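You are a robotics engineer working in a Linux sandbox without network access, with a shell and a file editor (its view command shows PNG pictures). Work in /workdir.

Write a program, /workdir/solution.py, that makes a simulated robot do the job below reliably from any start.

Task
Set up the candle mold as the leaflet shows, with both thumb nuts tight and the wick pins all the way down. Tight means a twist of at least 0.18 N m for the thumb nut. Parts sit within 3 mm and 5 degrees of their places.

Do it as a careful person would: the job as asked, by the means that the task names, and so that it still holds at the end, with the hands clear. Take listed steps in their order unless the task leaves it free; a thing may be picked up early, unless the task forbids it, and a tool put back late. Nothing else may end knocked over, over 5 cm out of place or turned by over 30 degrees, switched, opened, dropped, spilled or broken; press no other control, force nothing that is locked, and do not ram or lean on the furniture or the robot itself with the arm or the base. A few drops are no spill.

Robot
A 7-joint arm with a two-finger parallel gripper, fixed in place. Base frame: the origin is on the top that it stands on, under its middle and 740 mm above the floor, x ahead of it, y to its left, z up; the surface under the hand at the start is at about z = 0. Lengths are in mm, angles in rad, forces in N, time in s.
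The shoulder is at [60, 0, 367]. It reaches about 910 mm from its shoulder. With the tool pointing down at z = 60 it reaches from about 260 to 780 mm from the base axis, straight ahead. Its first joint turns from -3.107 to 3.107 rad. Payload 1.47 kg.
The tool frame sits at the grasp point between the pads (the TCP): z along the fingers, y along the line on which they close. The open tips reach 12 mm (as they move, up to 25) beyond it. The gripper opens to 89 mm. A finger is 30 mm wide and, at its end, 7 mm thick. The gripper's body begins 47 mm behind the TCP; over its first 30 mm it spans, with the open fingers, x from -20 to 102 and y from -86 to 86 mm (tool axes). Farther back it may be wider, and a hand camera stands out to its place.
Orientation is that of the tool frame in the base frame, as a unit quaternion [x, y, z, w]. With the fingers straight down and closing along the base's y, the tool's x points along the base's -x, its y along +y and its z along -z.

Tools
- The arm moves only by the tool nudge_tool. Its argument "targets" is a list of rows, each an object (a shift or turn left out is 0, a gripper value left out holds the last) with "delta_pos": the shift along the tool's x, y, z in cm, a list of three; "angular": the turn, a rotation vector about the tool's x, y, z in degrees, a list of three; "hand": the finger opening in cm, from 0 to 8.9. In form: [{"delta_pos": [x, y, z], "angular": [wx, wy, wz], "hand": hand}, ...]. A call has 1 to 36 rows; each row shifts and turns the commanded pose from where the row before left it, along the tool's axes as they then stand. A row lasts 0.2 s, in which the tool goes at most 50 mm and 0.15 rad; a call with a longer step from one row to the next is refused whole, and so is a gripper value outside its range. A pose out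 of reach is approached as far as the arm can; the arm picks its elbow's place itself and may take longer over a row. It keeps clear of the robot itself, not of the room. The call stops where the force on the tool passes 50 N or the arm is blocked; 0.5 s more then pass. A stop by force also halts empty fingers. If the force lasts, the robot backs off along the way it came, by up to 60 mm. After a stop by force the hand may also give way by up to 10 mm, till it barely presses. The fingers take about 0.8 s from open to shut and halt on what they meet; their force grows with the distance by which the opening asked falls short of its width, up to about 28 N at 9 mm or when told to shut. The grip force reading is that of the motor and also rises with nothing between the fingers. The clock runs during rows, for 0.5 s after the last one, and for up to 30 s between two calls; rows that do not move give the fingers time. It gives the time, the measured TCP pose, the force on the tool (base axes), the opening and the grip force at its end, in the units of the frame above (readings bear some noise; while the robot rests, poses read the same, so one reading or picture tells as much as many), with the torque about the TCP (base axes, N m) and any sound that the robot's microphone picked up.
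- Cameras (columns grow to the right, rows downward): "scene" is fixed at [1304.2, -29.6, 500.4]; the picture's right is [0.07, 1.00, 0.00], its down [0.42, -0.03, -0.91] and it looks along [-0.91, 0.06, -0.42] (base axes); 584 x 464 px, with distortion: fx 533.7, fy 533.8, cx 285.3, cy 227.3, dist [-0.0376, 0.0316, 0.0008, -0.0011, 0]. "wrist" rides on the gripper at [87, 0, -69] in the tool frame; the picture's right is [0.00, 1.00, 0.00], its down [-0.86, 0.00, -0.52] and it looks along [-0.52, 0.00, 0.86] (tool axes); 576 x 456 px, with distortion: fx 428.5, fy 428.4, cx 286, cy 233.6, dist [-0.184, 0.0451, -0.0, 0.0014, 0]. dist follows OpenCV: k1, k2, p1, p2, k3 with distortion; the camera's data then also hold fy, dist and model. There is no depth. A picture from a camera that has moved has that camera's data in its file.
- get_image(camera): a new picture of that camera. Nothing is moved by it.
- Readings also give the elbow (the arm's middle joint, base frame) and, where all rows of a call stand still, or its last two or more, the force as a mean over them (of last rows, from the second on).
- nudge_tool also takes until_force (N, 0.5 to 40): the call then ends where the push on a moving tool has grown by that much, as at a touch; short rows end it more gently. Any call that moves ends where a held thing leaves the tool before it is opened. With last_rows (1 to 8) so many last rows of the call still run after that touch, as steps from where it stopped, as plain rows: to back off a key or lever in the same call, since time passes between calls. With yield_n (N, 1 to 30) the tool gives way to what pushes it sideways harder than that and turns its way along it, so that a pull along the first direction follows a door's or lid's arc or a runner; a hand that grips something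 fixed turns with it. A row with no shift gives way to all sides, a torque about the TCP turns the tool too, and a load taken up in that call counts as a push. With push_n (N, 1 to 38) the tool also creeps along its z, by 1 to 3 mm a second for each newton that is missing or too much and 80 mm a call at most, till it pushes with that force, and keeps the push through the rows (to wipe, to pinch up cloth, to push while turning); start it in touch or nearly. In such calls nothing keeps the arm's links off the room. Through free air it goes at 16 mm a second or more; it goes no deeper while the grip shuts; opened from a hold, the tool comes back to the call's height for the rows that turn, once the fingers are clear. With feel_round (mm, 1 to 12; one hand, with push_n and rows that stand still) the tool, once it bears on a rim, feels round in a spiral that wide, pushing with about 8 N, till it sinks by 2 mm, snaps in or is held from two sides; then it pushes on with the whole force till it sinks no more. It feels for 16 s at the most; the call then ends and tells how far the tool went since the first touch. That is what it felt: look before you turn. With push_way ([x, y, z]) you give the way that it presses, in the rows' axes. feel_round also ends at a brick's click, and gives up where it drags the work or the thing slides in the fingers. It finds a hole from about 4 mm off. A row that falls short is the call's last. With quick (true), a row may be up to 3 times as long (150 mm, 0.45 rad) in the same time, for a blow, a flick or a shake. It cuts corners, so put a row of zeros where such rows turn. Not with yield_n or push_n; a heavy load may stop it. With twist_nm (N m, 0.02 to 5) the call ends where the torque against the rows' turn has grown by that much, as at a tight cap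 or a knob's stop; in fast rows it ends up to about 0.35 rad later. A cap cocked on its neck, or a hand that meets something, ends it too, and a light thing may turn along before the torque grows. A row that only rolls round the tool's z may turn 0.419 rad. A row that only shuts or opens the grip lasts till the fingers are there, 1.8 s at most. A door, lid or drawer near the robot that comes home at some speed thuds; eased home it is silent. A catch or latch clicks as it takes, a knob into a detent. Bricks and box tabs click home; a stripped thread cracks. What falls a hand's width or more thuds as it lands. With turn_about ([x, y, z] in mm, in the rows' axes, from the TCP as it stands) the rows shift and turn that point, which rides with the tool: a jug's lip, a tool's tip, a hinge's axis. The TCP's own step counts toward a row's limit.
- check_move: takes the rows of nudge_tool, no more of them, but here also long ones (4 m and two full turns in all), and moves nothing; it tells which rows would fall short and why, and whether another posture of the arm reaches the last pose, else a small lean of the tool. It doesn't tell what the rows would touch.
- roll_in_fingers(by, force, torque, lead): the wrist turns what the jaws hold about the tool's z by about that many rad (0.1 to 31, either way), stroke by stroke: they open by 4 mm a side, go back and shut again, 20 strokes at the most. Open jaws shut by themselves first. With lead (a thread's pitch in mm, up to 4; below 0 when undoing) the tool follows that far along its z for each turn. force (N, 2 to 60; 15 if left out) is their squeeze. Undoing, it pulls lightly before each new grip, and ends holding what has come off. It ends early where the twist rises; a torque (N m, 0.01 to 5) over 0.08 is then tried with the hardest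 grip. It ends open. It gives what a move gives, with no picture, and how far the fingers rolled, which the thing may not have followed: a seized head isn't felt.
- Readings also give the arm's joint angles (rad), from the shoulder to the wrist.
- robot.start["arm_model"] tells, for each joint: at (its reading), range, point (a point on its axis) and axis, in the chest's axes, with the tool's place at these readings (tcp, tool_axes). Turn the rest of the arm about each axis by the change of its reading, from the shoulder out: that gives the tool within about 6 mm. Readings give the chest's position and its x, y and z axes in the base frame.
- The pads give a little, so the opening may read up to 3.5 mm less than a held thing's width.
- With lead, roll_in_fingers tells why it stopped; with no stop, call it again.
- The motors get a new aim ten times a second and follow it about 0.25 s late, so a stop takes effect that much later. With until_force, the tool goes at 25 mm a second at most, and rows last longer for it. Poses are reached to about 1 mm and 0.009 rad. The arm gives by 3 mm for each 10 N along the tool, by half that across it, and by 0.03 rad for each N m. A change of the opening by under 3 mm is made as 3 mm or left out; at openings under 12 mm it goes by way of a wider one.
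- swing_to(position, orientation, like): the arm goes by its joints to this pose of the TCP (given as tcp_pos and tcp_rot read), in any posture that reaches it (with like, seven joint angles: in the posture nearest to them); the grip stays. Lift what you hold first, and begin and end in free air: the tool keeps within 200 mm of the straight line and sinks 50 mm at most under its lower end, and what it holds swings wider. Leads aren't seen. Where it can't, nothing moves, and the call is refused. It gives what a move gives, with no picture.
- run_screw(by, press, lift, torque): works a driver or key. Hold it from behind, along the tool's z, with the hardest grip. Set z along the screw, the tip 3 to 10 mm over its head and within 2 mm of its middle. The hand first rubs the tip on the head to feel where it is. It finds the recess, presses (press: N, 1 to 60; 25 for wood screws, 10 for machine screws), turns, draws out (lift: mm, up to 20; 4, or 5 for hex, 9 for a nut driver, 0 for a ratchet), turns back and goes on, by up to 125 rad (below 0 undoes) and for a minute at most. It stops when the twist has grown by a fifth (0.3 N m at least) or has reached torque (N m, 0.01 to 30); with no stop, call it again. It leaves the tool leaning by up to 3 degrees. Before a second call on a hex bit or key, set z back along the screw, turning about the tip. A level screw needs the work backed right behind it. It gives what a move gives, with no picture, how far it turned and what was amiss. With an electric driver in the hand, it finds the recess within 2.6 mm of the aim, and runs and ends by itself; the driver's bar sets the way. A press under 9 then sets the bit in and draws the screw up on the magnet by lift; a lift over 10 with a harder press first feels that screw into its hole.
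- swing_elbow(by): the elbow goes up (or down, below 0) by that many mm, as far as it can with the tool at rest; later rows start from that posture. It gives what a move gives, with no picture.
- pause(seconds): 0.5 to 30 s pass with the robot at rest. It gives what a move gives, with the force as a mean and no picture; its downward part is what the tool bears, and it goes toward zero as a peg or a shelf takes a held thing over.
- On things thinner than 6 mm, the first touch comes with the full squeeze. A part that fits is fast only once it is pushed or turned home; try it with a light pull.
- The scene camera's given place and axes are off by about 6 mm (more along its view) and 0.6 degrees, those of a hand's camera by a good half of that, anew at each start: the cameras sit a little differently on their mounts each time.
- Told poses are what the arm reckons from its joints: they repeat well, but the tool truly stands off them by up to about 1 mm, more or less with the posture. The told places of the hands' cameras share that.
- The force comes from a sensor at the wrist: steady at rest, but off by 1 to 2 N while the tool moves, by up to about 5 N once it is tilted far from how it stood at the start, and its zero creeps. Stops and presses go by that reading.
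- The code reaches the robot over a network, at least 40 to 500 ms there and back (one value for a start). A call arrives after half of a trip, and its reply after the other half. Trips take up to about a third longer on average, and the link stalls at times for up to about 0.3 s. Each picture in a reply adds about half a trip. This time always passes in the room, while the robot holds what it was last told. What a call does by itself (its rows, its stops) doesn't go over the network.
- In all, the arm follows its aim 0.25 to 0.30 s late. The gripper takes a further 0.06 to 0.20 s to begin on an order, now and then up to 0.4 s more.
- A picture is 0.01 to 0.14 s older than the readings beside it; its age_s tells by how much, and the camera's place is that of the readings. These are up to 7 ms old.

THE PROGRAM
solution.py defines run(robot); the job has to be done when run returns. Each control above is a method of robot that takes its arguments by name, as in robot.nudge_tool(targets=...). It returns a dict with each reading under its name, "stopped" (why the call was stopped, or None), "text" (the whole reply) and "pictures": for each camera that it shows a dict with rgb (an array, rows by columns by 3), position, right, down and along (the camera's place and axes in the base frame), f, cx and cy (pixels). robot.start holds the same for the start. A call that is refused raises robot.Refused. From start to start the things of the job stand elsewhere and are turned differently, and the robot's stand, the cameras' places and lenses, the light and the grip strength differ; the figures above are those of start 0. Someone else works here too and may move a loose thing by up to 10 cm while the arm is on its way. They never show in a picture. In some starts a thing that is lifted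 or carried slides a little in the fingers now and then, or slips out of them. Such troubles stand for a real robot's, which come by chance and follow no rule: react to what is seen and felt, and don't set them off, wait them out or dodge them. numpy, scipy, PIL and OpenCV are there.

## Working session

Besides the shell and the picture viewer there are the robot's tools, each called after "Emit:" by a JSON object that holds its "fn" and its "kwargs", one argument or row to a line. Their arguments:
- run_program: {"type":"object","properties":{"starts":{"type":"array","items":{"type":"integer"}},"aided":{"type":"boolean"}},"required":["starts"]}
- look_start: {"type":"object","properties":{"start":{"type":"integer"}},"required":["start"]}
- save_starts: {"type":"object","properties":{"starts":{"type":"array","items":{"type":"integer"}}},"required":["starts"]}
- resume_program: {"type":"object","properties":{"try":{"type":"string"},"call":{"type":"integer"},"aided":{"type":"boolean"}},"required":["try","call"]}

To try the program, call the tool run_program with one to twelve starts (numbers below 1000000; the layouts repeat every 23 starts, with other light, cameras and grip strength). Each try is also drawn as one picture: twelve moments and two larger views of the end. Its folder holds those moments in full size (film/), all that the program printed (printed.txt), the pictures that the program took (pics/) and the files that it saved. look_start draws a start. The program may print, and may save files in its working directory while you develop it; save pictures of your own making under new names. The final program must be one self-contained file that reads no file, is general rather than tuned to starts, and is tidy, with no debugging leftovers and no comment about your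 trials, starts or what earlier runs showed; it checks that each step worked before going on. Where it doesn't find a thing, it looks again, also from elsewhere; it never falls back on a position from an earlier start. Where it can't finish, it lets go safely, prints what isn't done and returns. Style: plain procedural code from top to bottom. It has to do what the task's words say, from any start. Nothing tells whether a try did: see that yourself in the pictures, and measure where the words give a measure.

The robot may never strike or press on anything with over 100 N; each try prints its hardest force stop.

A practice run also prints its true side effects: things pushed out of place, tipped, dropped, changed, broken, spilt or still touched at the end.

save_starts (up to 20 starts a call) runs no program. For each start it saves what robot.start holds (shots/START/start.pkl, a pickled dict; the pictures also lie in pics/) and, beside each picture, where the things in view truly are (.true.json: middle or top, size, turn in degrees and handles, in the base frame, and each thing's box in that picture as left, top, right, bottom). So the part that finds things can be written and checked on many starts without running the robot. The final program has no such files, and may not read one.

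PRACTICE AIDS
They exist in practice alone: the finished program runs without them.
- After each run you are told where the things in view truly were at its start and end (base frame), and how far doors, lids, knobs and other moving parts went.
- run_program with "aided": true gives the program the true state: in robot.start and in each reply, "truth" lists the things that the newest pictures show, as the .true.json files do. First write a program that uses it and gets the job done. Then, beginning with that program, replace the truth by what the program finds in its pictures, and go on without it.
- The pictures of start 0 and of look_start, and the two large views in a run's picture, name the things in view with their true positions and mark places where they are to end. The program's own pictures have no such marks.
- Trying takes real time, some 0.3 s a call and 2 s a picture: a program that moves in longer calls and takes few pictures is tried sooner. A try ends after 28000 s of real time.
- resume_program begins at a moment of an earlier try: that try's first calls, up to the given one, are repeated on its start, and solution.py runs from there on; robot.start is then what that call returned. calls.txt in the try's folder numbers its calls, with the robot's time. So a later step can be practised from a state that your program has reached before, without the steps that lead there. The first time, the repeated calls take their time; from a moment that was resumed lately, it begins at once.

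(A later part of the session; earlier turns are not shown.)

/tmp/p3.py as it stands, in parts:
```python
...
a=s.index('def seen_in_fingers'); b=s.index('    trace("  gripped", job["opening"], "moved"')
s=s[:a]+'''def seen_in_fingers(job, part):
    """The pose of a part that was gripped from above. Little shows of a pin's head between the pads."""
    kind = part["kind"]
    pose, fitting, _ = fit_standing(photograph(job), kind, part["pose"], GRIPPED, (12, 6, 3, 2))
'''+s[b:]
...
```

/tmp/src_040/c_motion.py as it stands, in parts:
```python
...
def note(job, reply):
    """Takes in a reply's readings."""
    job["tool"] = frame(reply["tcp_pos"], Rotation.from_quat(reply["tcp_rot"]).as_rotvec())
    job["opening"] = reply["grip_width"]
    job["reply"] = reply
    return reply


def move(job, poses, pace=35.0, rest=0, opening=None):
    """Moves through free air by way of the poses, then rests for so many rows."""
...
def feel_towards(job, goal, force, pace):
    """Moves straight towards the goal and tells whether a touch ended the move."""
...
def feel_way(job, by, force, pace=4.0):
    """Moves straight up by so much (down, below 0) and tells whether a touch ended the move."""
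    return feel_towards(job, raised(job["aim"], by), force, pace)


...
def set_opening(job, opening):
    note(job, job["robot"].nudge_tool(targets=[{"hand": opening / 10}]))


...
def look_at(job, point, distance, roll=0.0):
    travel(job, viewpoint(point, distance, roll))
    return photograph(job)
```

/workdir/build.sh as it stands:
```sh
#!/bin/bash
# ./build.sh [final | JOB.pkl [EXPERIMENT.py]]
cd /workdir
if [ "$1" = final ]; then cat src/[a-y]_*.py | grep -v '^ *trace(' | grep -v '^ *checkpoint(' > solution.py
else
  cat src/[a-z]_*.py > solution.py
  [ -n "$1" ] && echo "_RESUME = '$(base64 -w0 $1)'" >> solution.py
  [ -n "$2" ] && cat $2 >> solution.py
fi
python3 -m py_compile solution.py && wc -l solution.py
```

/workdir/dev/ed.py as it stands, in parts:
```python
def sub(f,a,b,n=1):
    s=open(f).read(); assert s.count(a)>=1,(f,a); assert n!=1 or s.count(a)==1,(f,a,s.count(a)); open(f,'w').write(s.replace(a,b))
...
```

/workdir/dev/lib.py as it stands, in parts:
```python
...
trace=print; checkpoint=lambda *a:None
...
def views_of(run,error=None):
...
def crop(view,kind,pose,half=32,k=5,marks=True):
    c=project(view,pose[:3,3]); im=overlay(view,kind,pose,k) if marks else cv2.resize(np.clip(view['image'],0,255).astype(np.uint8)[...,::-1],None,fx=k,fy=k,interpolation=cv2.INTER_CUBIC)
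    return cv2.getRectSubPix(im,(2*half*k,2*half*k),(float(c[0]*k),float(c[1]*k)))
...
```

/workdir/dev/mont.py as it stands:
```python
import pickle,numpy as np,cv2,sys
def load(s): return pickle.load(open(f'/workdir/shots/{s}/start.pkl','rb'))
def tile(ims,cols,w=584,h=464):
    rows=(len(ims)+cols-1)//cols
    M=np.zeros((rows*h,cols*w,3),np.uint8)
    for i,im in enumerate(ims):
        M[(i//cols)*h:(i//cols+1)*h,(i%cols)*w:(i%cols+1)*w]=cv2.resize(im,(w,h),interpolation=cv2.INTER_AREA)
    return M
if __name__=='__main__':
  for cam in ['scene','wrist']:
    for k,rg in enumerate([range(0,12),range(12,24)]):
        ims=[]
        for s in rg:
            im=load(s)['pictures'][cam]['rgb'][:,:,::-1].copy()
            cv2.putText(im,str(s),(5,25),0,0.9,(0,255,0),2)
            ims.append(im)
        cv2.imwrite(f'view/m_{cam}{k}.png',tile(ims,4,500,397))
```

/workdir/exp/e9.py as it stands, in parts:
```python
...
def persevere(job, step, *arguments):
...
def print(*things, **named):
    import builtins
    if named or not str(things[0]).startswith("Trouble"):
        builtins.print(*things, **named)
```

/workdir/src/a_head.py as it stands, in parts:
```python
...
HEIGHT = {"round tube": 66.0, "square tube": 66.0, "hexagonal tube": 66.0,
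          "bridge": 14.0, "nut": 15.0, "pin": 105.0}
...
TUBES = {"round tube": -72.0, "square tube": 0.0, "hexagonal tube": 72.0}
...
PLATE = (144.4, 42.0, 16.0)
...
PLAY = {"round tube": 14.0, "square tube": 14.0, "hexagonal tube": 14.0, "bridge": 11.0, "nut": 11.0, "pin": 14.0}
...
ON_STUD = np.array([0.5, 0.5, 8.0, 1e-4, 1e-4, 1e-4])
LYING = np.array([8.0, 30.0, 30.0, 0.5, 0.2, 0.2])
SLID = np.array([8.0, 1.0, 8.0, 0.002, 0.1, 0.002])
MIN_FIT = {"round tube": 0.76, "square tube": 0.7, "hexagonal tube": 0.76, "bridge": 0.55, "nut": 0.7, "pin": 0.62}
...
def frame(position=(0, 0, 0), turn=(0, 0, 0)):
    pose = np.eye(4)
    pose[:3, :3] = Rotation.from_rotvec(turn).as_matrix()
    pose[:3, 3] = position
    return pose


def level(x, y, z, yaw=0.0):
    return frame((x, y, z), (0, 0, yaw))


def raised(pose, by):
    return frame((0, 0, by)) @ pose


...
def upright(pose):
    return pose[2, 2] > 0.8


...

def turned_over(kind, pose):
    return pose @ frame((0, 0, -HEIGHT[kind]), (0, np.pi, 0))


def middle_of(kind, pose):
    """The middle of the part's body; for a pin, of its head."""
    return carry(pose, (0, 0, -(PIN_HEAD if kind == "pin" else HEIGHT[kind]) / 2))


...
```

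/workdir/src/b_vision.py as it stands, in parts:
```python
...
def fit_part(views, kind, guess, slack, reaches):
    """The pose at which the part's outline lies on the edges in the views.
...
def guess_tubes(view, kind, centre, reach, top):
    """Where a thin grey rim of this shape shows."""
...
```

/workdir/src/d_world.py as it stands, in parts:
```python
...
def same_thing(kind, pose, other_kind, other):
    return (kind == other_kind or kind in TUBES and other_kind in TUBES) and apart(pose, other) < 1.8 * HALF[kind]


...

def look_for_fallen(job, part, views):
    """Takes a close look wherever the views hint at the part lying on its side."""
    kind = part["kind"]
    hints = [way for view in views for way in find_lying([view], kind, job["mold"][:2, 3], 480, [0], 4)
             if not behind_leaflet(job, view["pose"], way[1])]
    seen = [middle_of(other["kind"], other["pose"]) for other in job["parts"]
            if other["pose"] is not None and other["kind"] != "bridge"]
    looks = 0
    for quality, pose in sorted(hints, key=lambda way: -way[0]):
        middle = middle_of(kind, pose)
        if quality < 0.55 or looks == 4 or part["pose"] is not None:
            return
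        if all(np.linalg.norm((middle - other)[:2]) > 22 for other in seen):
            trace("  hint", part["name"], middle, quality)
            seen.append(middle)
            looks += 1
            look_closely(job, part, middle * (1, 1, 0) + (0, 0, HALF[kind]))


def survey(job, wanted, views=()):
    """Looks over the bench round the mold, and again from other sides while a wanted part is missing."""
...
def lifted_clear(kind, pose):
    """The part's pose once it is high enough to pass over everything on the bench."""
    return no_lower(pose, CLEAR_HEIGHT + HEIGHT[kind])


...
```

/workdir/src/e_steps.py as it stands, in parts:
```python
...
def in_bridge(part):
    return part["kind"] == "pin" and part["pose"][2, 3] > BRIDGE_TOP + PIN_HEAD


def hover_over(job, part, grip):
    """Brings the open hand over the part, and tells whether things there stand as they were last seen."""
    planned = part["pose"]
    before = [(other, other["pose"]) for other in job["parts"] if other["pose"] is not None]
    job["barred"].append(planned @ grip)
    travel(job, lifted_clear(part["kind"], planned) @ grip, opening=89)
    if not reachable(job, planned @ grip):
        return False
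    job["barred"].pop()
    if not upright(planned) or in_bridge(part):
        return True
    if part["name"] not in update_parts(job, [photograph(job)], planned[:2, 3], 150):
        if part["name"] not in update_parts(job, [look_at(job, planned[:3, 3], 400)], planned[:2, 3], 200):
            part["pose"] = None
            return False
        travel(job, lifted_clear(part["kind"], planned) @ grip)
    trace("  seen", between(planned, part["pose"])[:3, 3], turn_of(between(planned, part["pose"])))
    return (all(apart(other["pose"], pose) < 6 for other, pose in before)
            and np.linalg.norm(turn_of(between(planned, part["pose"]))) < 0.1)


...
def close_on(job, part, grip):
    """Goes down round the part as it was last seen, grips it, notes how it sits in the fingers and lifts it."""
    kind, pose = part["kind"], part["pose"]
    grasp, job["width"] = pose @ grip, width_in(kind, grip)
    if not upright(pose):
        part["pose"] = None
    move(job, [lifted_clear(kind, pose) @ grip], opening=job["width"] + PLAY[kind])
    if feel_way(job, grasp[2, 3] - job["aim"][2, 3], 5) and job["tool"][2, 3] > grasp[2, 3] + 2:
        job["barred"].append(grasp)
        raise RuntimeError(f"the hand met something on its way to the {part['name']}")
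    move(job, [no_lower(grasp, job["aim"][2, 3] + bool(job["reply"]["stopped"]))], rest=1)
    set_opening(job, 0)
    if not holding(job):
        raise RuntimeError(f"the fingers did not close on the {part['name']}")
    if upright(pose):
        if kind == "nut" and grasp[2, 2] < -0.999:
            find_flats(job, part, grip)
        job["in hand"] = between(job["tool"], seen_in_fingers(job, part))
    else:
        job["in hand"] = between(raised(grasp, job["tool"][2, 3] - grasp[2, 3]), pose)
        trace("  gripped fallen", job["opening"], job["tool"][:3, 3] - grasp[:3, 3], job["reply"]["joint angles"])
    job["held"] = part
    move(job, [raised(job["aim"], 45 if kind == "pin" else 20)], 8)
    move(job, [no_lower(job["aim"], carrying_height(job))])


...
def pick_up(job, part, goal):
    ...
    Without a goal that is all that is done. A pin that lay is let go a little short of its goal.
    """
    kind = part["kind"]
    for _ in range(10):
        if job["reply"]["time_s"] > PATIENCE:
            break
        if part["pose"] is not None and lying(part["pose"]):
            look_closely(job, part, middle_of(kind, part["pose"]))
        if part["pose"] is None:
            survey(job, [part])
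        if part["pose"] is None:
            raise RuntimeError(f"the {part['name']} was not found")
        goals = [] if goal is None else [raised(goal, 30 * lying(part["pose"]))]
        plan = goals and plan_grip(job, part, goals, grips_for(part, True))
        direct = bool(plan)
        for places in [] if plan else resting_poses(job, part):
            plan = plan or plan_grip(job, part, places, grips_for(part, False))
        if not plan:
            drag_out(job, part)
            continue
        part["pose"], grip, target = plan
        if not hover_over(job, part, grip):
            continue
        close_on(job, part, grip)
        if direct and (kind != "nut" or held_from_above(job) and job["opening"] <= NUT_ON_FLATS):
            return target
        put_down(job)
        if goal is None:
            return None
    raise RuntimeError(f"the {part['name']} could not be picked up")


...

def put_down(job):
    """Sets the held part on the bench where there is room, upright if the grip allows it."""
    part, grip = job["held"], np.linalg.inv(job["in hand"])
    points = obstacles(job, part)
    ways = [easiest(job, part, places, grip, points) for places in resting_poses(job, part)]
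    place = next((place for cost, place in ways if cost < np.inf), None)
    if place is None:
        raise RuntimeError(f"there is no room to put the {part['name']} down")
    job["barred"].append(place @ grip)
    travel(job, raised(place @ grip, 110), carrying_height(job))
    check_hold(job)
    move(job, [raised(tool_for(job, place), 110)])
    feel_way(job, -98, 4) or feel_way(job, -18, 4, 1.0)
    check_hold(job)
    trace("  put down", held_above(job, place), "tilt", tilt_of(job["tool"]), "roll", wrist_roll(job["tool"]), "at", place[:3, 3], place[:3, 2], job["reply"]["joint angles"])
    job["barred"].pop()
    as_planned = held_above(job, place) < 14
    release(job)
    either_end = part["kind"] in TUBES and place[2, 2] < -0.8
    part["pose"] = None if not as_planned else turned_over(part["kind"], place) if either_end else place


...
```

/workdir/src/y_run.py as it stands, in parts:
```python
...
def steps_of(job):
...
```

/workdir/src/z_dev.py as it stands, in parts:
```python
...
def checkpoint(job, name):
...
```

```bash
cd /workdir; grep -v "check every" runs/042_start1/trace.txt | head -70; cat runs/042_start1/printed.txt; echo ------; grep -v "check every" runs/042_start12/trace.txt | tail -40; cat runs/042_start12/printed.txt; ls runs/042_start12 runs/042_start12/pics | head -60
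```

```text
[15] mold [523.15 111.83] -135.00 [ 1.57 -0.42  4.34] [-1.   -1.16 -3.06] 0.99
[29]   found square tube [605.9   39.92] 26.05
[29]   found round tube [742.12 212.35] -2.30
[29]   found hexagonal tube [565.04 384.44] 40.92
[29]   found first pin [ 340.48 -126.85] -16.24
[29]   found first nut [330.39  58.27] 0.00
[29]   found second pin [ 302.8  -166.01] -19.70
[29]   found bridge [399.47 268.75] 77.82
[29]   found third pin [378.37 -92.92] 21.39
[29]   found second nut [ 162.36 -164.86] 8.32
[29] == 0 t 53.30
[29]   plan bridge 2.23 tilt -0.00 0.00 at [ 0.    0.   13.35] rolls -0.69 -0.55
[29] == 1 t 53.30
[29]   plan round tube 0.47 tilt 0.15 0.15 at [-0.91  0.   -8.39] rolls 0.08 0.04
[33]   seen [ 0.5  -0.72  0.  ] [-0.  0.  0.]
[38]   gripped 49.90 moved [ 0.53  0.29 -0.15] fit 0.88
[43]   in hand 0.83
[47]   in hand 0.91
[47]   seat 0 0 0.25 [-0.8, 0.0, 0.4]
[51]   confirm round tube [0.35 0.17 1.1 ] -0.13 fit 0.98 1.00
[51] == 2 t 112.10
[51]   plan square tube 0.14 tilt -0.00 0.00 at [ 0.    0.   -9.95] rolls -0.38 -0.55
[55]   seen [-0.18 -0.81  0.  ] [0. 0. 0.]
[59] !! RuntimeError('the fingers did not close on the square tube')
[61]   plan square tube 0.14 tilt -0.00 0.00 at [ 0.    0.   -9.95] rolls -0.38 -0.55
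[65]   found square tube [521.4  -13.68] 29.94
[65]   seen [-99.28 -10.19  -0.  ] [-0.    0.    0.07]
[65]   plan square tube 0.17 tilt -0.00 0.00 at [ 0.    0.   -9.95] rolls -0.55 -0.55
[69]   seen [ 0.43 -0.    0.  ] [-0. -0.  0.]
[74]   gripped 47.20 moved [0.41 0.44 0.5 ] fit 0.89
[79]   in hand 0.78
[83]   in hand 0.86
[83]   seat 0 0 0.40 [-0.6, -0.1, 0.5]
[87]   confirm square tube [ 0.41 -0.04  0.82] -0.28 fit 1.00 1.00
[87] == 3 t 184.10
[87]   plan hexagonal tube 0.11 tilt -0.00 0.00 at [  0.     0.   -10.23] rolls -0.06 -0.64
[91]   seen [ 0.62 -0.31  0.  ] [ 0.  0. -0.]
[96]   gripped 48.80 moved [0.42 0.61 0.08] fit 0.96
[104] ## dropped hexagonal tube 20.00 0.00 [array([ 27., -92.,  25.])]
[104] !! RuntimeError('test drop')
[108]   confirm hexagonal tube [-0.99  0.62  0.47] -0.07 fit 0.07 1.00
[121]   hint hexagonal tube [457.26 139.61  28.31] 0.70
[125]   close look 1 -1.20 hexagonal tube [457.26 139.61  24.5 ] 0.62
[128]   close look 2 0.00 hexagonal tube [457.26 139.61  24.5 ] 0.83 [437.16 158.54  25.65] [ 0.62  0.79 -0.01]
[128]   plan hexagonal tube inf
[128]   plan hexagonal tube 5.79 tilt -0.42 1.14 at [ -6.01   3.51 -40.61] rolls 2.63 1.58
[136]   gripped fallen 56.30 [-0.91 -1.13  0.1 ] [0.735, 0.52, -0.29, 2.419, 2.094, 0.346, 0.686]
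[143]   put down 2.49 tilt 1.14 roll 1.58 at [491.32 249.71   0.  ] [ 0. -0. -1.] [1.223, 1.065, -0.346, 1.651, -0.744, 1.192, 2.557]
[146]   plan hexagonal tube 0.10 tilt -0.00 0.00 at [  0.     0.   -10.23] rolls 0.00 -0.64
[151]   seen [-0.44  1.76  0.  ] [0.   0.   0.01]
[156]   gripped 49.30 moved [0.34 0.52 0.32] fit 0.95
[161]   in hand 0.94
[165]   in hand 0.92
[165]   seat 0 0 0.73 [-0.6, 0.2, -0.1]
[169]   confirm hexagonal tube [0.08 0.01 0.62] 0.11 fit 1.00 1.00
[169] == 4 t 358.50
[172]   confirm round tube [-0.03 -0.62  0.11] -0.02 fit 1.00 1.00
[172]   confirm square tube [-1.02  0.04  2.38] -1.08 fit 0.41 1.00
[172]   confirm hexagonal tube [-0.25 -0.48  1.07] 0.25 fit 1.00 1.00
[175]   confirm square tube [-1.04  0.33  3.03] -0.90 fit 0.42 1.00
[188]   hint square tube [500.33 118.69  24.31] 0.76
[192]   close look 1 -1.20 square tube [500.33 118.69  23.5 ] 0.62
[195]   close look 2 1.20 square tube [500.33 118.69  23.5 ] 0.62
[198]   close look 3 0.00 square tube [500.33 118.69  23.5 ] 0.62
[198]   hint square tube [ 44.79 177.93  26.23] 0.64
[202]   close look 1 -2.40 square tube [ 44.79 177.93  23.5 ] 0.62
[205]   close look 2 2.40 square tube [ 44.79 177.93  23.5 ] 0.62
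[209]   close look 3 -1.20 square tube [ 44.79 177.93  23.5 ] 0.62
[209]   hint square tube [ 353.79 -354.87   22.62] 0.61
[213]   close look 1 -1.20 square tube [ 353.79 -354.87   23.5 ] 0.62
CRASH TypeError: list indices must be integers or slices, not str
cpu 377 calls 848 pictures 237
------
[457]   close look 3 -2.40 hexagonal tube [492.21 344.31  24.5 ] 0.62
[469]   hint hexagonal tube [282.81 335.06  34.16] 0.61
[473]   close look 1 -1.20 hexagonal tube [282.81 335.06  24.5 ] 0.62
[476]   close look 2 0.00 hexagonal tube [282.81 335.06  24.5 ] 0.62
[479]   close look 3 -2.40 hexagonal tube [282.81 335.06  24.5 ] 0.62
[479]   hint hexagonal tube [ 23.31 212.73  36.7 ] 0.59
[483]   close look 1 -1.20 hexagonal tube [ 23.31 212.73  24.5 ] 0.62
[486]   close look 2 1.20 hexagonal tube [ 23.31 212.73  24.5 ] 0.62
[490]   close look 3 0.00 hexagonal tube [ 23.31 212.73  24.5 ] 0.62
[490]   hint hexagonal tube [282.93 566.7   43.84] 0.58
[495]   close look 1 -1.20 hexagonal tube [282.93 566.7   24.5 ] 0.62
[498]   close look 2 -2.40 hexagonal tube [282.93 566.7   24.5 ] 0.62
[501]   close look 3 1.20 hexagonal tube [282.93 566.7   24.5 ] 0.62
[513]   hint hexagonal tube [480.8  643.64   9.35] 0.68
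[517]   close look 1 -1.20 hexagonal tube [480.8  643.64  24.5 ] 0.62
[520]   close look 2 1.20 hexagonal tube [480.8  643.64  24.5 ] 0.62
[523]   close look 3 0.00 hexagonal tube [480.8  643.64  24.5 ] 0.62
[523]   hint hexagonal tube [482.07 -68.92 -14.5 ] 0.66
[527]   close look 1 -1.20 hexagonal tube [482.07 -68.92  24.5 ] 0.62
[530]   close look 2 1.20 hexagonal tube [482.07 -68.92  24.5 ] 0.62
[533]   close look 3 0.00 hexagonal tube [482.07 -68.92  24.5 ] 0.62
[533]   hint hexagonal tube [492.52 485.24 108.07] 0.62
[537]   close look 1 -1.20 hexagonal tube [492.52 485.24  24.5 ] 0.62
[540]   close look 2 0.00 hexagonal tube [492.52 485.24  24.5 ] 0.62
[543]   close look 3 -2.40 hexagonal tube [492.52 485.24  24.5 ] 0.62
[543]   hint hexagonal tube [-126.09  138.55  -24.82] 0.59
[547]   close look 1 -2.40 hexagonal tube [-126.09  138.55   24.5 ] 0.62
[551]   close look 2 2.40 hexagonal tube [-126.09  138.55   24.5 ] 0.62
[554]   close look 3 -1.20 hexagonal tube [-126.09  138.55   24.5 ] 0.62
[554] !! RuntimeError('the hexagonal tube was not found')
[555] ## FAILED hexagonal tube
[555] == 4 t 1217.60
[555] == 5 t 1217.60
[555] == 6 t 1217.60
[555] == 7 t 1217.60
[555] == 8 t 1217.60
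[555] == 9 t 1217.60
[555] == 10 t 1217.60
[555] == 11 t 1217.60
[555] == 12 t 1217.60
FAILED hexagonal tube
The mold is set up.
cpu 313 calls 555 pictures 161
runs/042_start12:
cal.pkl
calls.txt
film
film.png
job_29.pkl
job_50.pkl
job_555.pkl
job_72.pkl
log.pkl
pics
printed.txt
solution.py
trace.txt

runs/042_start12/pics:
000_scene.json
000_scene.png
000_wrist.json
000_wrist.png
008_wrist.json
008_wrist.png
012_wrist.json
012_wrist.png
014_wrist.json
014_wrist.png
017_wrist.json
017_wrist.png
019_wrist.json
019_wrist.png
026_wrist.json
026_wrist.png
029_wrist.json
029_wrist.png
033_wrist.json
033_wrist.png
037_wrist.json
037_wrist.png
042_wrist.json
042_wrist.png
048_wrist.json
048_wrist.png
059_scene.json
059_scene.png
063_wrist.json
063_wrist.png
068_wrist.json
068_wrist.png
075_wrist.json
075_wrist.png
081_wrist.json
081_wrist.png
086_wrist.json
086_wrist.png
091_wrist.json
091_wrist.png
096_wrist.json
096_wrist.png
102_wrist.json
102_wrist.png
```

```bash
cd /workdir; grep -v "check every" runs/042_start12/trace.txt | head -50; cat dev/lib.py; sed -n 70,130p runs/042_start12/calls.txt | cut -c1-150
```

```text
[15] mold [293.31 449.85] -90.19 [ 1.12 -0.41  9.04] [-1.64 -4.45  5.06] 0.99
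[29]   found square tube [395.21 610.07] 49.76
[29]   found hexagonal tube [191.38 602.33] 38.99
[29]   found round tube [304.19 722.57] 0.07
[29]   found first pin [334.08 202.1 ] -19.52
[29]   found second pin [333.97  97.42] 17.33
[29]   found first nut [406.23 166.6 ] -0.00
[29]   found third pin [333.32 151.59] -19.31
[29]   found second nut [225.75  59.94] -10.31
[29]   found bridge [ 92.25 412.  ] -108.09
[29] == 0 t 47.10
[29]   plan bridge 2.15 tilt 0.00 0.00 at [ 0.    0.   13.35] rolls 0.24 -0.48
[29] == 1 t 47.10
[29]   plan round tube 0.93 tilt 0.30 0.30 at [-1.81  0.   -6.96] rolls -0.07 0.11
[33]   seen [-0.72  0.04  0.  ] [-0.  0.  0.]
[38]   gripped 50.00 moved [ 0.81 -0.97  1.04] fit 0.92
[46] ## dropped round tube 0.00 0.00 [array([-72.,  -1.,  49.])]
[46] !! RuntimeError('test drop')
[50]   confirm round tube [-0.58  0.17  0.69] -0.15 fit 1.00 1.00
[50] == 2 t 100.80
[50]   plan square tube 0.10 tilt -0.00 0.00 at [ 0.    0.   -9.95] rolls 0.20 -0.48
[54]   seen [-0.32 -0.28  0.  ] [ 0.  0. -0.]
[59]   gripped 46.80 moved [-0.   -0.6   0.71] fit 0.92
[64]   in hand 0.15
[64]   slid? [-0.11  0.13 -6.42] [ 2.36 -2.62  2.3 ] 0.89
[68]   in hand 0.93
[68]   seat 0 0 0.50 [-0.6, -0.2, 1.3]
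[72]   confirm square tube [-0.02 -0.21  0.67] -0.42 fit 1.00 1.00
[72] == 3 t 143.20
[72]   plan hexagonal tube 0.14 tilt -0.00 0.00 at [  0.     0.   -10.23] rolls -0.37 -0.55
[76]   seen [-0.51 -0.53  0.  ] [ 0.  0. -0.]
[81]   gripped 49.10 moved [ 0.57 -0.22  0.31] fit 0.93
[85] !! RuntimeError('a move was stopped: stopped in row 6: the held thing left the tool; the commanded pose is now the measured one')
[90]   confirm hexagonal tube [ 0.02  3.08 -0.23] 5.03 fit 0.07 1.00
[103]   hint hexagonal tube [-115.32  891.48   13.56] 0.62
[107]   close look 1 -1.20 hexagonal tube [-115.32  891.48   24.5 ] 0.62
[110]   close look 2 1.20 hexagonal tube [-115.32  891.48   24.5 ] 0.62
[113]   close look 3 0.00 hexagonal tube [-115.32  891.48   24.5 ] 0.62
[113]   hint hexagonal tube [279.85 563.22  26.18] 0.61
[117]   close look 1 -1.20 hexagonal tube [279.85 563.22  24.5 ] 0.62
[120]   close look 2 0.00 hexagonal tube [279.85 563.22  24.5 ] 0.62
[123]   close look 3 -2.40 hexagonal tube [279.85 563.22  24.5 ] 0.62
[123]   hint hexagonal tube [273.85 423.19  34.84] 0.60
[127]   close look 1 -1.20 hexagonal tube [273.85 423.19  24.5 ] 0.62
[130]   close look 2 1.20 hexagonal tube [273.85 423.19  24.5 ] 0.62
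[133]   close look 3 0.00 hexagonal tube [273.85 423.19  24.5 ] 0.62
[151]   hint hexagonal tube [273.07 571.66  32.76] 0.62
[155]   close look 1 -1.20 hexagonal tube [273.07 571.66  24.5 ] 0.62
[158]   close look 2 0.00 hexagonal tube [273.07 571.66  24.5 ] 0.62
[161]   close look 3 -2.40 hexagonal tube [273.07 571.66  24.5 ] 0.62
import glob,json,pickle,sys,time,os
import numpy as np, cv2
np.set_printoptions(suppress=True,precision=2,linewidth=200)
exec(''.join(open(f).read() for f in sorted(glob.glob('/workdir/src/[a-y]_*.py'))))
trace=print; checkpoint=lambda *a:None
def loadpic(f):
    j=json.load(open(f[:-4]+'.json')); j['rgb']=cv2.imread(f)[:,:,::-1].copy(); return j
def start(s): return pickle.load(open(f'/workdir/shots/{s}/start.pkl','rb'))
NAMES={'round mold tube':'round tube','square mold tube':'square tube','hexagonal mold tube':'hexagonal tube','wick bridge':'bridge','wick pin':'pin','thumb nut':'nut'}
def truth(s): return [(NAMES[t['name']],np.array(t['centre']),t['yaw']) for t in json.load(open(f'/workdir/shots/{s%23}/pics/000_scene.true.json'))['things'] if t['name'] in NAMES]
def overlay(view,kind,pose,k=2,reach=2):
    im=cv2.resize(np.clip(view['image'],0,255).astype(np.uint8)[...,::-1],None,fx=k,fy=k,interpolation=cv2.INTER_CUBIC)
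    e=find_edges(view,kind,pose,reach); m=misfit(view,pose,e)
    for p,f,r in zip(project(view,carry(pose,e[0])),e[3],m):
        cv2.circle(im,(int((p[0]+.5)*k*4-2),int((p[1]+.5)*k*4-2)),4,(0,255,0) if f and abs(r)<.9 else (255,0,255),-1,cv2.LINE_AA,2)
    return im
def views_of(run,error=None):
    L=pickle.load(open(run+'/log.pkl','rb')); fs=sorted(glob.glob(run+'/pics/*_wrist.png'))[1:]
    if error is None: error=pickle.load(open(run+'/cal.pkl','rb'))[1]
    out=[]; last=None; k=0
    for i,(n,a,r) in enumerate(L):
        if 'tcp_pos' in r: last=r
        if n=='get_image' and a['camera']=='wrist':
            p=dict(r['pictures']['wrist']); p['rgb']=cv2.imread(fs[k])[:,:,::-1].copy(); v=make_view(p); v['file']=fs[k]; k+=1
            v['pose']=v['told']@error; v['tool']=frame(last['tcp_pos'],Rotation.from_quat(last['tcp_rot']).as_rotvec()); v['fingers']=hand_boxes(last['grip_width'])[:8]; v['call']=i; v['truth']=r.get('truth'); v['opening']=last['grip_width']
            out.append(v)
    return out
def crop(view,kind,pose,half=32,k=5,marks=True):
    c=project(view,pose[:3,3]); im=overlay(view,kind,pose,k) if marks else cv2.resize(np.clip(view['image'],0,255).astype(np.uint8)[...,::-1],None,fx=k,fy=k,interpolation=cv2.INTER_CUBIC)
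    return cv2.getRectSubPix(im,(2*half*k,2*half*k),(float(c[0]*k),float(c[1]*k)))
sys.path.insert(0,'/workdir/dev')
from mont import tile
70 141.1 s nudge_tool
71 143.2 s nudge_tool
72 143.6 s get_image
73 145.7 s swing_to
74 147.8 s nudge_tool
75 148.1 s check_move
76 148.5 s get_image
77 150.8 s nudge_tool
78 158.5 s nudge_tool
79 159.7 s nudge_tool
80 161.7 s nudge_tool
81 162.1 s get_image
82 163.8 s nudge_tool
83 165.5 s nudge_tool
84 167.6 s swing_to
85 170.1 s nudge_tool
86 171.7 s nudge_tool
87 173.4 s nudge_tool
88 175.1 s swing_to
89 176.7 s nudge_tool
90 177.0 s get_image
91 179.1 s nudge_tool
92 180.9 s swing_to
93 182.3 s nudge_tool
94 182.7 s get_image
95 184.8 s swing_to
96 186.3 s nudge_tool
97 186.6 s get_image
98 188.3 s swing_to
99 189.8 s nudge_tool
100 190.3 s get_image
101 192.9 s swing_to
102 195.2 s nudge_tool
103 195.6 s get_image
104 205.1 s nudge_tool
105 207.7 s swing_to
106 209.2 s nudge_tool
107 209.5 s get_image
108 213.4 s swing_to
109 214.9 s nudge_tool
110 215.3 s get_image
111 218.1 s swing_to
112 219.7 s nudge_tool
113 220.1 s get_image
114 221.6 s nudge_tool
115 224.7 s swing_to
116 227.1 s nudge_tool
117 227.5 s get_image
118 229.8 s swing_to
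119 231.3 s nudge_tool
120 231.8 s get_image
121 238.3 s swing_to
122 239.8 s nudge_tool
123 240.2 s get_image
124 245.2 s nudge_tool
125 247.7 s swing_to
126 249.2 s nudge_tool
127 249.6 s get_image
128 253.3 s swing_to
129 254.8 s nudge_tool
130 255.3 s get_image
```

```bash
cd /workdir; cat > dev/t40.py <<'E'
exec(open('/workdir/dev/lib.py').read())
ims=[]
for run,calls,kind in (('runs/042_start12',(89,),'hexagonal tube'),('runs/042_start1',(171,174),'square tube')):
    vs=views_of(run); mold=pickle.load(open(run+'/cal.pkl','rb'))[0]
    for v in vs:
        if v['call'] in calls:
            goal=mold@level(TUBES[kind],0,82)
            ims.append(crop(v,kind,goal,half=90,k=3))
            print([ (t['name'],t['centre'],t.get('yaw'),t.get('tilt')) for t in v['truth'] if 'tube' in t['name']])
cv2.imwrite('view/a.png',np.hstack(ims))
E
python3 dev/t40.py
```

```text
[('round mold tube', [293.0, 522.0, 49.0], -72.0, 0), ('square mold tube', [293.0, 450.0, 49.0], 180.0, 0), ('hexagonal mold tube', [285.0, 378.0, 54.0], -31.0, 14)]
[('round mold tube', [576.0, 162.0, 49.0], -74.0, 0), ('square mold tube', [529.0, 114.0, 52.0], -45.0, 9), ('hexagonal mold tube', [474.0, 60.0, 49.0], 105.0, 180)]
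[('round mold tube', [576.0, 162.0, 49.0], -74.0, 0), ('square mold tube', [529.0, 114.0, 52.0], -45.0, 9), ('hexagonal mold tube', [474.0, 60.0, 49.0], 105.0, 180)]
```

View /workdir/view/a.png

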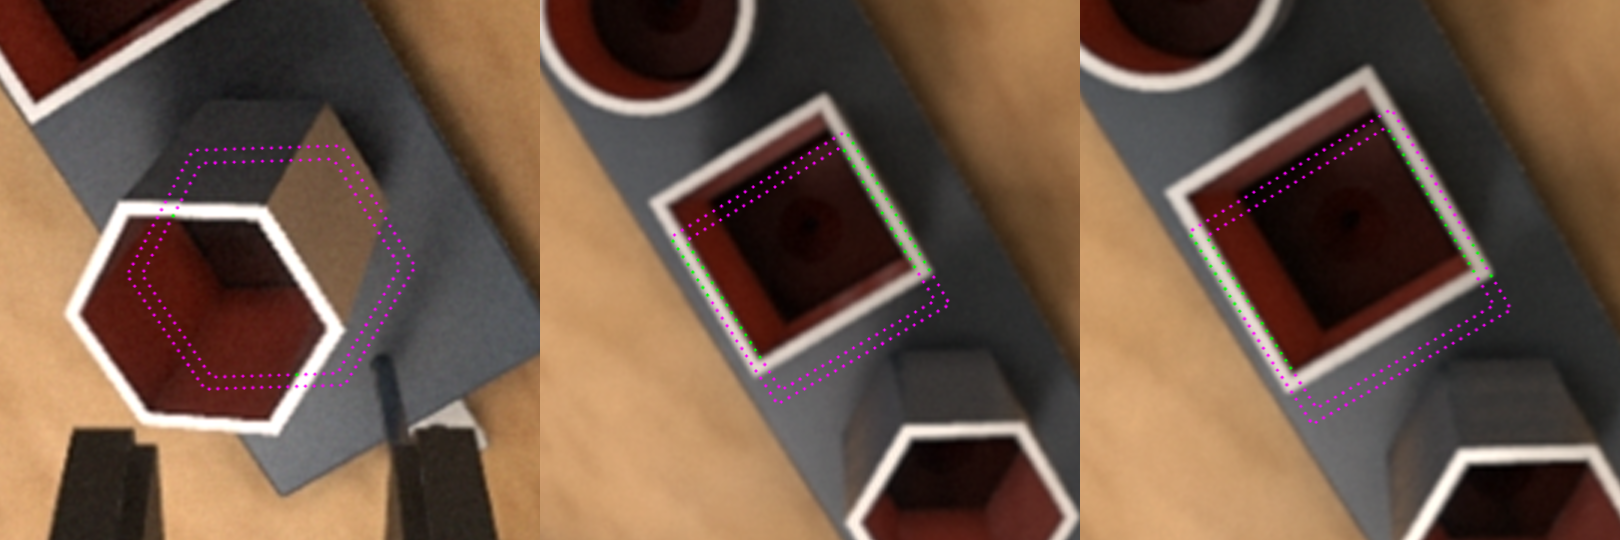

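```bash
cd /workdir; for s in 3 22; do echo "------ $s"; grep -v "check every" runs/042_start$s/trace.txt | awk '/## dropped first nut/{f=1} f{print} /## FAILED/{if(f) exit}' | cut -c1-190 | head -64; done
```

```text
------ 3
[272] ## dropped first nut 0.00 0.00 [array([183., -78.,   8.]), array([-170.,   83.,   11.])]
[272] !! RuntimeError('test drop')
[277]   nut at [-0.03 -0.2 ] 7.01 0.17
[290]   hint first nut [363.05  46.69  13.21] 0.67
[294]   close look 1 -1.20 first nut [363.05  46.69  13.5 ] 0.55
[297]   close look 2 1.20 first nut [363.05  46.69  13.5 ] 0.55
[300]   close look 3 0.00 first nut [363.05  46.69  13.5 ] 0.55
[300]   hint first nut [373.23 622.75  10.24] 0.58
[304]   close look 1 -1.20 first nut [373.23 622.75  13.5 ] 0.55
[307]   close look 2 1.20 first nut [373.23 622.75  13.5 ] 0.55
[310]   close look 3 0.00 first nut [373.23 622.75  13.5 ] 0.96 [379.91 618.07  10.82] [-0.4   0.58  0.71]
[310]   plan first nut inf
[310]   plan first nut 3.41 tilt -0.00 0.78 at [-14.99  -4.45   8.42] rolls -1.08 1.46
[317]   gripped fallen 24.80 [ 0.29  0.03 -0.94] [1.073, 1.253, 0.038, 0.92, -0.047, 0.974, -1.061]
[319] !! RuntimeError('there is no room to put the first nut down')
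[319] !! RuntimeError('there is no room to put the first nut down')
[319] !! RuntimeError('there is no room to put the first nut down')
[326]   nut at [-0.35  0.35] -0.10 0.12
[339]   hint first nut [380.59 618.36   7.72] 0.95
[343]   close look 1 -1.20 first nut [380.59 618.36  13.5 ] 0.55
[346]   close look 2 1.20 first nut [380.59 618.36  13.5 ] 0.55
[349]   close look 3 0.00 first nut [380.59 618.36  13.5 ] 0.94 [379.23 618.84  11.07] [-0.4   0.57  0.72]
[349]   plan first nut inf
[349]   plan first nut 3.47 tilt 0.00 0.77 at [-14.75   4.97   8.51] rolls -1.08 1.55
[356]   gripped fallen 24.80 [-0.13 -0.24 -1.59] [1.073, 1.248, 0.042, 0.929, -0.047, 0.967, -1.063]
[358] !! RuntimeError('there is no room to put the first nut down')
[358] !! RuntimeError('there is no room to put the first nut down')
[358] !! RuntimeError('there is no room to put the first nut down')
[365]   nut at [-0.09  0.67] 4.92 0.12
[378]   hint first nut [380.24 618.8    8.87] 0.98
[382]   close look 1 -1.20 first nut [380.24 618.8   13.5 ] 0.55
[385]   close look 2 1.20 first nut [380.24 618.8   13.5 ] 0.55
[388]   close look 3 0.00 first nut [380.24 618.8   13.5 ] 0.96 [379.07 618.99  11.22] [-0.41  0.57  0.71]
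[388]   plan first nut inf
[388]   plan first nut 3.56 tilt 0.00 0.78 at [-14.94   4.86   8.35] rolls -1.09 1.54
[395]   gripped fallen 24.80 [-0.27  0.01 -1.54] [1.077, 1.25, 0.037, 0.927, -0.045, 0.967, -1.072]
[397] !! RuntimeError('there is no room to put the first nut down')
[397] !! RuntimeError('there is no room to put the first nut down')
[397] !! RuntimeError('there is no room to put the first nut down')
[401] ## FAILED first nut
------ 22
[397] ## dropped first nut 0.00 0.00 [array([-124.,  169.,    8.]), array([184., -62.,   8.])]
[397] !! RuntimeError('test drop')
[399] ## FAILED first nut
```

```bash
cd /workdir; rm -rf /tmp/src_042; cp -r src /tmp/src_042; cat dev/ed.py; cat > /tmp/e1.py <<'E'
exec(open('/workdir/dev/ed.py').read())
sub(A,'''LYING = np.array(''','''LEANING = np.array([30.0, 30.0, 10.0, 0.2, 0.2, 0.5])
LYING = np.array(''')
sub(A,'''def turned_over(kind, pose):''','''def perched(kind, pose):
    """Whether this is a tube that stands or leans on something other than the bench."""
    return kind in TUBES and upright(pose) and pose[2, 3] > HEIGHT[kind] + 3


def turned_over(kind, pose):''')
sub(D,'''def look_for_fallen(job, part, views):''','''def look_for_perched(job, part):
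    """Notes how a tube stands, if views from two sides show that it has come down on the mold."""
    kind, part["pose"] = part["kind"], None
    middle, best = raised(job["mold"], PLATE[2] + HEIGHT[kind])[:3, 3], MIN_FIT[kind]
    set_opening(job, 89)
    views = [look_at(job, middle, 330, roll) for roll in (-1.2, 1.2)]
    for view, top in itertools.product(views, middle[2] + np.array([-8, 3, 14])):
        for guess in guess_tubes(view, kind, middle, 160, top):
            pose, fitting, shown = fit_part(views, kind, guess, LEANING, (12, 7, 4, 2))
            taken = any(same_thing(kind, pose, other["kind"], other["pose"]) for other in job["parts"] if other["placed"])
            if fitting > best and shown > 0.5 and perched(kind, pose) and not taken:
                best, part["pose"] = fitting, pose
    trace("  perched", part["name"], best, *([] if part["pose"] is None else [middle_of(kind, part["pose"]), part["pose"][:3, 2]]))


def look_for_fallen(job, part, views):''')
sub(E,'''    if not upright(planned) or in_bridge(part):
        return True''','''    if not upright(planned) or perched(part["kind"], planned) or in_bridge(part):
        return True''')
sub(E,'''    move(job, [lifted_clear(kind, pose) @ grip], opening=job["width"] + PLAY[kind])
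    if feel_way(job, grasp[2, 3] - job["aim"][2, 3], 5) and job["tool"][2, 3] > grasp[2, 3] + 2:''','''    approach = (pose[:3, 2] if upright(pose) else np.array([0, 0, 1])) * (lifted_clear(kind, pose) - pose)[2, 3]
    move(job, [frame(approach) @ grasp], opening=job["width"] + PLAY[kind])
    if feel_towards(job, grasp, 5, 4.0) and job["tool"][2, 3] > grasp[2, 3] + 2:''')
sub(E,'''        if part["pose"] is None:
            survey(job, [part])
''','''        if kind in TUBES and (part["pose"] is None or perched(kind, part["pose"])):
            look_for_perched(job, part)
        if part["pose"] is None:
            survey(job, [part])
''')
sub(E,'''        put_down(job)
        if goal is None:''','''        put_down(job, None if direct else target)
        if goal is None:''')
sub(E,'''def put_down(job):
    """Sets the held part on the bench where there is room, upright if the grip allows it."""''','''def put_down(job, planned=None):
    """Sets the held part on the bench where there is room, upright if the grip allows it, or else as planned."""''')
sub(E,'''if cost < np.inf), None)
    if place is None:''','''if cost < np.inf), planned)
    if place is None:''')
E
python3 /tmp/e1.py && cat > dev/t41.py <<'E'
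exec(open('/workdir/dev/lib.py').read())
for run,kind,lo,hi in (('runs/042_start12','hexagonal tube',88,135),('runs/042_start1','square tube',171,200)):
    vs=[v for v in views_of(run) if lo<=v['call']<=hi]; mold=pickle.load(open(run+'/cal.pkl','rb'))[0]
    middle=raised(mold,82)[:3,3]
    print(run,[v['call'] for v in vs])
    for a,b in ((126,129),(89,126)) if '12' in run[-2:] else ((191,194),(171,191)):
        views=[v for v in vs if v['call'] in (a,b)]; t=time.time()
        for view, top in itertools.product(views, middle[2] + np.array([-8, 3, 14])):
            for guess in guess_tubes(view, kind, middle, 160, top):
                pose, fitting, shown = fit_part(views, kind, guess, LEANING, (12, 7, 4, 2))
                print('  ',a,b,view['call'],top,middle_of(kind,pose),np.degrees(np.arccos(pose[2,2])).round(1),round(fitting,2),round(shown,2))
        print(time.time()-t)
E
python3 dev/t41.py
```

```text
def sub(f,a,b,n=1):
    s=open(f).read(); assert s.count(a)>=1,(f,a); assert n!=1 or s.count(a)==1,(f,a,s.count(a)); open(f,'w').write(s.replace(a,b))
A,B,C,D,E,Y=['/workdir/src/'+x+'.py' for x in 'a_head b_vision c_motion d_world e_steps y_run'.split()]
runs/042_start12 [89, 93, 96, 99, 102, 106, 109, 112, 116, 119, 122, 126, 129, 132, 135]
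   126 129 126 74.0 [294.08 521.92  49.54] 0.6 0.41 1.0
   126 129 126 74.0 [292.88 354.56  36.88] 6.4 0.23 1.0
   126 129 126 74.0 [295.84 451.37  48.8 ] 4.3 0.39 1.0
   126 129 126 85.0 [294.11 521.91  49.54] 0.6 0.4 1.0
   126 129 126 85.0 [284.92 377.55  54.69] 14.4 0.77 1.0
   126 129 126 85.0 [294.3  449.13  48.37] 2.6 0.44 1.0
   126 129 126 96.0 [284.92 377.55  54.69] 14.4 0.77 1.0
   126 129 126 96.0 [284.65 451.5   57.89] 7.4 0.28 1.0
   126 129 126 96.0 [293.98 521.84  49.53] 0.5 0.41 1.0
   126 129 129 74.0 [292.36 522.96  48.15] 1.0 0.34 1.0
   126 129 129 74.0 [291.81 447.45  48.37] 6.1 0.36 1.0
   126 129 129 74.0 [282.59 377.22  52.12] 13.5 0.62 1.0
   126 129 129 85.0 [293.99 522.    49.56] 0.4 0.43 1.0
   126 129 129 85.0 [294.2  451.36  48.88] 4.5 0.42 1.0
   126 129 129 85.0 [284.92 377.55  54.69] 14.4 0.77 1.0
   126 129 129 96.0 [296.07 519.91  51.94] 1.7 0.33 1.0
   126 129 129 96.0 [304.18 444.2   59.37] 11.5 0.26 1.0
   126 129 129 96.0 [284.92 377.55  54.69] 14.4 0.77 1.0
1.5226788520812988
   89 126 89 74.0 [284.76 377.48  55.09] 14.5 0.87 1.0
   89 126 89 74.0 [294.54 451.85  49.53] 6.0 0.37 1.0
   89 126 89 74.0 [294.37 521.45  49.33] 1.3 0.45 0.78
   89 126 89 85.0 [284.76 377.48  55.09] 14.5 0.87 1.0
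   89 126 89 85.0 [293.06 448.42  48.24] 2.7 0.34 1.0
   89 126 89 85.0 [294.22 521.4   49.41] 1.3 0.44 0.79
   89 126 89 96.0 [284.76 377.48  55.09] 14.5 0.87 1.0
   89 126 89 96.0 [300.1  454.19  52.7 ] 11.8 0.3 1.0
   89 126 89 96.0 [296.53 517.04  54.07] 6.8 0.3 0.78
   89 126 126 74.0 [294.04 521.6   49.57] 0.8 0.45 0.78
   89 126 126 74.0 [289.22 370.49  49.17] 15.5 0.39 1.0
   89 126 126 74.0 [296.56 451.69  49.3 ] 4.9 0.34 1.0
   89 126 126 85.0 [293.93 521.59  49.63] 0.8 0.45 0.78
   89 126 126 85.0 [284.76 377.48  55.09] 14.5 0.87 1.0
   89 126 126 85.0 [291.91 445.98  49.51] 7.0 0.32 1.0
   89 126 126 96.0 [284.76 377.48  55.09] 14.5 0.87 1.0
   89 126 126 96.0 [285.01 449.63  57.46] 7.7 0.29 1.0
   89 126 126 96.0 [294.   521.56  49.71] 0.9 0.44 0.79
1.3907911777496338
runs/042_start1 [171, 174, 178, 181, 184, 187, 191, 194, 197]
   191 194 191 74.0 [526.88 114.37  52.34] 9.1 0.65 1.0
   191 194 191 74.0 [473.51  55.41  47.11] 6.9 0.27 1.0
   191 194 191 74.0 [577.75 162.35  48.34] 5.5 0.17 1.0
   191 194 191 85.0 [526.94 114.73  52.59] 8.8 1.0 1.0
   191 194 191 85.0 [473.19  63.57  50.32] 5.2 0.28 1.0
   191 194 191 85.0 [575.02 163.31  49.64] 2.0 0.18 0.97
   191 194 191 96.0 [524.28 133.45  69.19] 9.2 0.37 1.0
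   191 194 191 96.0 [472.52  84.67  68.19] 11.5 0.21 1.0
   191 194 191 96.0 [554.06 163.33  68.96] 8.9 0.25 0.9
   191 194 194 74.0 [526.94 114.73  52.59] 8.8 1.0 1.0
   191 194 194 74.0 [574.82 166.94  47.67] 5.8 0.21 0.99
   191 194 194 74.0 [470.54  58.38  50.18] 6.8 0.33 1.0
   191 194 194 85.0 [526.94 114.73  52.59] 8.8 1.0 1.0
   191 194 194 85.0 [574.73 163.17  49.85] 2.6 0.19 1.0
   191 194 194 85.0 [472.93  63.61  50.12] 5.8 0.27 1.0
   191 194 194 96.0 [526.95 114.73  52.59] 8.8 1.0 1.0
   191 194 194 96.0 [475.35  62.23  53.07] 3.9 0.24 1.0
   191 194 194 96.0 [570.7  153.19  58.72] 6.7 0.19 1.0
1.3767387866973877
   171 191 171 74.0 [526.74 115.25  53.02] 8.7 1.0 1.0
   171 191 171 74.0 [470.16  63.49  50.96] 4.9 0.2 1.0
   171 191 171 74.0 [576.66 161.17  50.62] 7.7 0.24 1.0
   171 191 171 85.0 [526.74 115.25  53.02] 8.7 1.0 1.0
   171 191 171 85.0 [475.64  62.98  50.71] 7.1 0.32 1.0
   171 191 171 85.0 [577.3  161.3   50.59] 8.6 0.23 1.0
   171 191 171 96.0 [526.74 115.25  53.02] 8.7 1.0 1.0
   171 191 171 96.0 [475.09  62.78  50.98] 6.1 0.28 1.0
   171 191 171 96.0 [577.3  161.69  54.4 ] 7.9 0.18 1.0
   171 191 191 74.0 [526.74 115.25  53.02] 8.7 1.0 1.0
   171 191 191 74.0 [472.94  63.42  51.18] 3.3 0.19 1.0
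   171 191 191 74.0 [576.01 162.52  50.05] 4.5 0.21 1.0
   171 191 191 85.0 [526.74 115.25  53.02] 8.7 1.0 1.0
   171 191 191 85.0 [474.86  62.48  50.91] 5.2 0.29 1.0
   171 191 191 85.0 [572.98 161.29  50.93] 4.9 0.2 1.0
   171 191 191 96.0 [526.74 115.25  53.02] 8.7 1.0 1.0
   171 191 191 96.0 [481.68  75.79  63.24] 11.0 0.24 1.0
   171 191 191 96.0 [562.19 154.53  52.54] 6.7 0.35 1.0
1.1816165447235107
```

```bash
cd /workdir; python3 - <<'E'
exec(open('/workdir/dev/ed.py').read())
sub(D,'''PLATE[2] + HEIGHT[kind])[:3, 3], MIN_FIT[kind]
''','''PLATE[2] + HEIGHT[kind])[:3, 3], MIN_FIT[kind] - 0.1
''')
E
cat exp/e8.py; ls runs/042_start1/job* runs/042_start3/job*; cat > exp/e10.py <<'E'


def _experiment(job, first):
    note(job, job["robot"].start)
    job["aim"] = job["tool"]
    job["parts"][2]["pose"] = None
    steps = steps_of(job)[1:]
    for index in range(first, first + 2):
        checkpoint(job, index)
        print(steps[index][0], persevere(job, *steps[index][1:]))
E
./build.sh runs/042_start12/job_72.pkl exp/e10.py
```

```text
def _experiment(job, name):
    note(job, job["robot"].start)
    job["aim"] = job["tool"]
    steps = steps_of(job)[1:]
    for index in range(name, name + 3):
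        checkpoint(job, index)
        if not persevere(job, *steps[index][1:]):
            print("Not done", steps[index][0])
            return
runs/042_start1/job_169.pkl
runs/042_start1/job_29.pkl
runs/042_start1/job_51.pkl
runs/042_start1/job_87.pkl
runs/042_start3/job_119.pkl
runs/042_start3/job_142.pkl
runs/042_start3/job_224.pkl
runs/042_start3/job_227.pkl
runs/042_start3/job_252.pkl
runs/042_start3/job_29.pkl
runs/042_start3/job_401.pkl
runs/042_start3/job_492.pkl
runs/042_start3/job_518.pkl
runs/042_start3/job_552.pkl
runs/042_start3/job_989.pkl
1867 solution.py
```

Emit:
{"fn": "resume_program", "kwargs": {
  "try": "042_start12",
  "call": 87
}}

```text
start 12: the program ran to its end; ended at 233 s after 34 calls; force stops 0; side effects: none; picture: runs/043_start12/film.png
truly, at the start (base frame, mm): round mold tube middle [304.0, 722.0, 33.0], turned -57.0 degrees; square mold tube middle [395.0, 610.0, 33.0], turned 140.0 degrees; hexagonal mold tube middle [192.0, 603.0, 33.0], turned -21.0 degrees; wick bridge middle [92.0, 413.0, 7.0], turned 72.0 degrees; wick pin middle [334.0, 203.0, 59.0], turned -90.0 degrees; wick pin middle [333.0, 151.0, 59.0], turned -90.0 degrees; wick pin middle [334.0, 98.0, 59.0], turned -90.0 degrees; thumb nut middle [407.0, 167.0, 8.0], turned -5.0 degrees; thumb nut middle [227.0, 60.0, 8.0], turned 161.0 degrees
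truly, at the end (base frame, mm): round mold tube middle [293.0, 522.0, 49.0], turned -72.0 degrees; square mold tube middle [293.0, 450.0, 49.0], turned 180.0 degrees; hexagonal mold tube middle [293.0, 378.0, 49.0], turned -30.0 degrees; wick bridge middle [92.0, 413.0, 7.0], turned 72.0 degrees; wick pin middle [334.0, 203.0, 59.0], turned -90.0 degrees; wick pin middle [333.0, 151.0, 59.0], turned -90.0 degrees; wick pin middle [334.0, 98.0, 59.0], turned -90.0 degrees; thumb nut middle [407.0, 167.0, 8.0], turned -5.0 degrees; thumb nut middle [227.0, 60.0, 8.0], turned 161.0 degrees; leaflet middle [600.0, 466.0, 133.0], turned -93.0 degrees
standing the hexagonal tube on its plug True
checking the tubes True
cpu 2 calls 34 pictures 8
```

```bash
cd /workdir; cat runs/043_start12/trace.txt; ./build.sh runs/042_start1/job_169.pkl exp/e8.py
```

```text
[72] == 3 t 173.40
[75]   confirm hexagonal tube [0. 0. 0.] 0.00 fit 0.00 1.00
[82]   perched hexagonal tube 0.98 [284.7  377.92  55.37] [-0.25 -0.01  0.97]
[82]   plan hexagonal tube 0.16 tilt 0.01 0.00 at [  0.     0.   -10.23] rolls -0.52 -0.55
[85]   check every row is in reach
[90]   gripped 49.10 moved [ 0.   -0.56 -0.95] fit 0.99
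[95]   in hand 0.92
[99]   in hand 0.98
[99]   seat 0 0 0.18 [-0.7, 0.2, 0.3]
[103]   confirm hexagonal tube [-0.1  -0.36  0.47] 0.22 fit 1.00 1.00
[103] == 4 t 228.20
[106]   confirm round tube [-0.65 -0.1   0.49] -0.00 fit 1.00 1.00
[106]   confirm square tube [-0.58 -0.02  0.54] -0.28 fit 1.00 1.00
[106]   confirm hexagonal tube [-0.37 -0.16  0.48] 0.39 fit 1.00 1.00
1868 solution.py
```

Emit:
{"fn": "resume_program", "kwargs": {
  "try": "042_start1",
  "call": 169
}}

```text
start 1: the program ran to its end; ended at 521 s after 85 calls; force stops 0; side effects: none; picture: runs/044_start1/film.png
truly, at the start (base frame, mm): round mold tube middle [745.0, 211.0, 33.0], turned -76.0 degrees; square mold tube middle [608.0, 38.0, 33.0], turned -64.0 degrees; hexagonal mold tube middle [568.0, 384.0, 33.0], turned 41.0 degrees; wick bridge middle [402.0, 268.0, 7.0], turned 78.0 degrees; wick pin middle [380.0, -93.0, 59.0], turned -135.0 degrees; wick pin middle [343.0, -129.0, 59.0], turned -135.0 degrees; wick pin middle [305.0, -167.0, 59.0], turned -135.0 degrees; thumb nut middle [166.0, -166.0, 8.0], turned -159.0 degrees; thumb nut middle [333.0, 58.0, 8.0], turned 101.0 degrees
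truly, at the end (base frame, mm): round mold tube middle [576.0, 162.0, 49.0], turned -74.0 degrees; square mold tube middle [525.0, 112.0, 49.0], turned -45.0 degrees; hexagonal mold tube middle [474.0, 60.0, 49.0], turned 105.0 degrees; wick bridge middle [524.0, 111.0, 89.0], turned 45.0 degrees; wick pin middle [380.0, -93.0, 59.0], turned -135.0 degrees; wick pin middle [343.0, -129.0, 59.0], turned -135.0 degrees; wick pin middle [305.0, -167.0, 59.0], turned -135.0 degrees; thumb nut middle [166.0, -166.0, 8.0], turned -159.0 degrees; thumb nut middle [614.0, 199.0, 109.0], turned 7.0 degrees; leaflet middle [743.0, -95.0, 133.0], turned -139.0 degrees
cpu 2 calls 85 pictures 17
```

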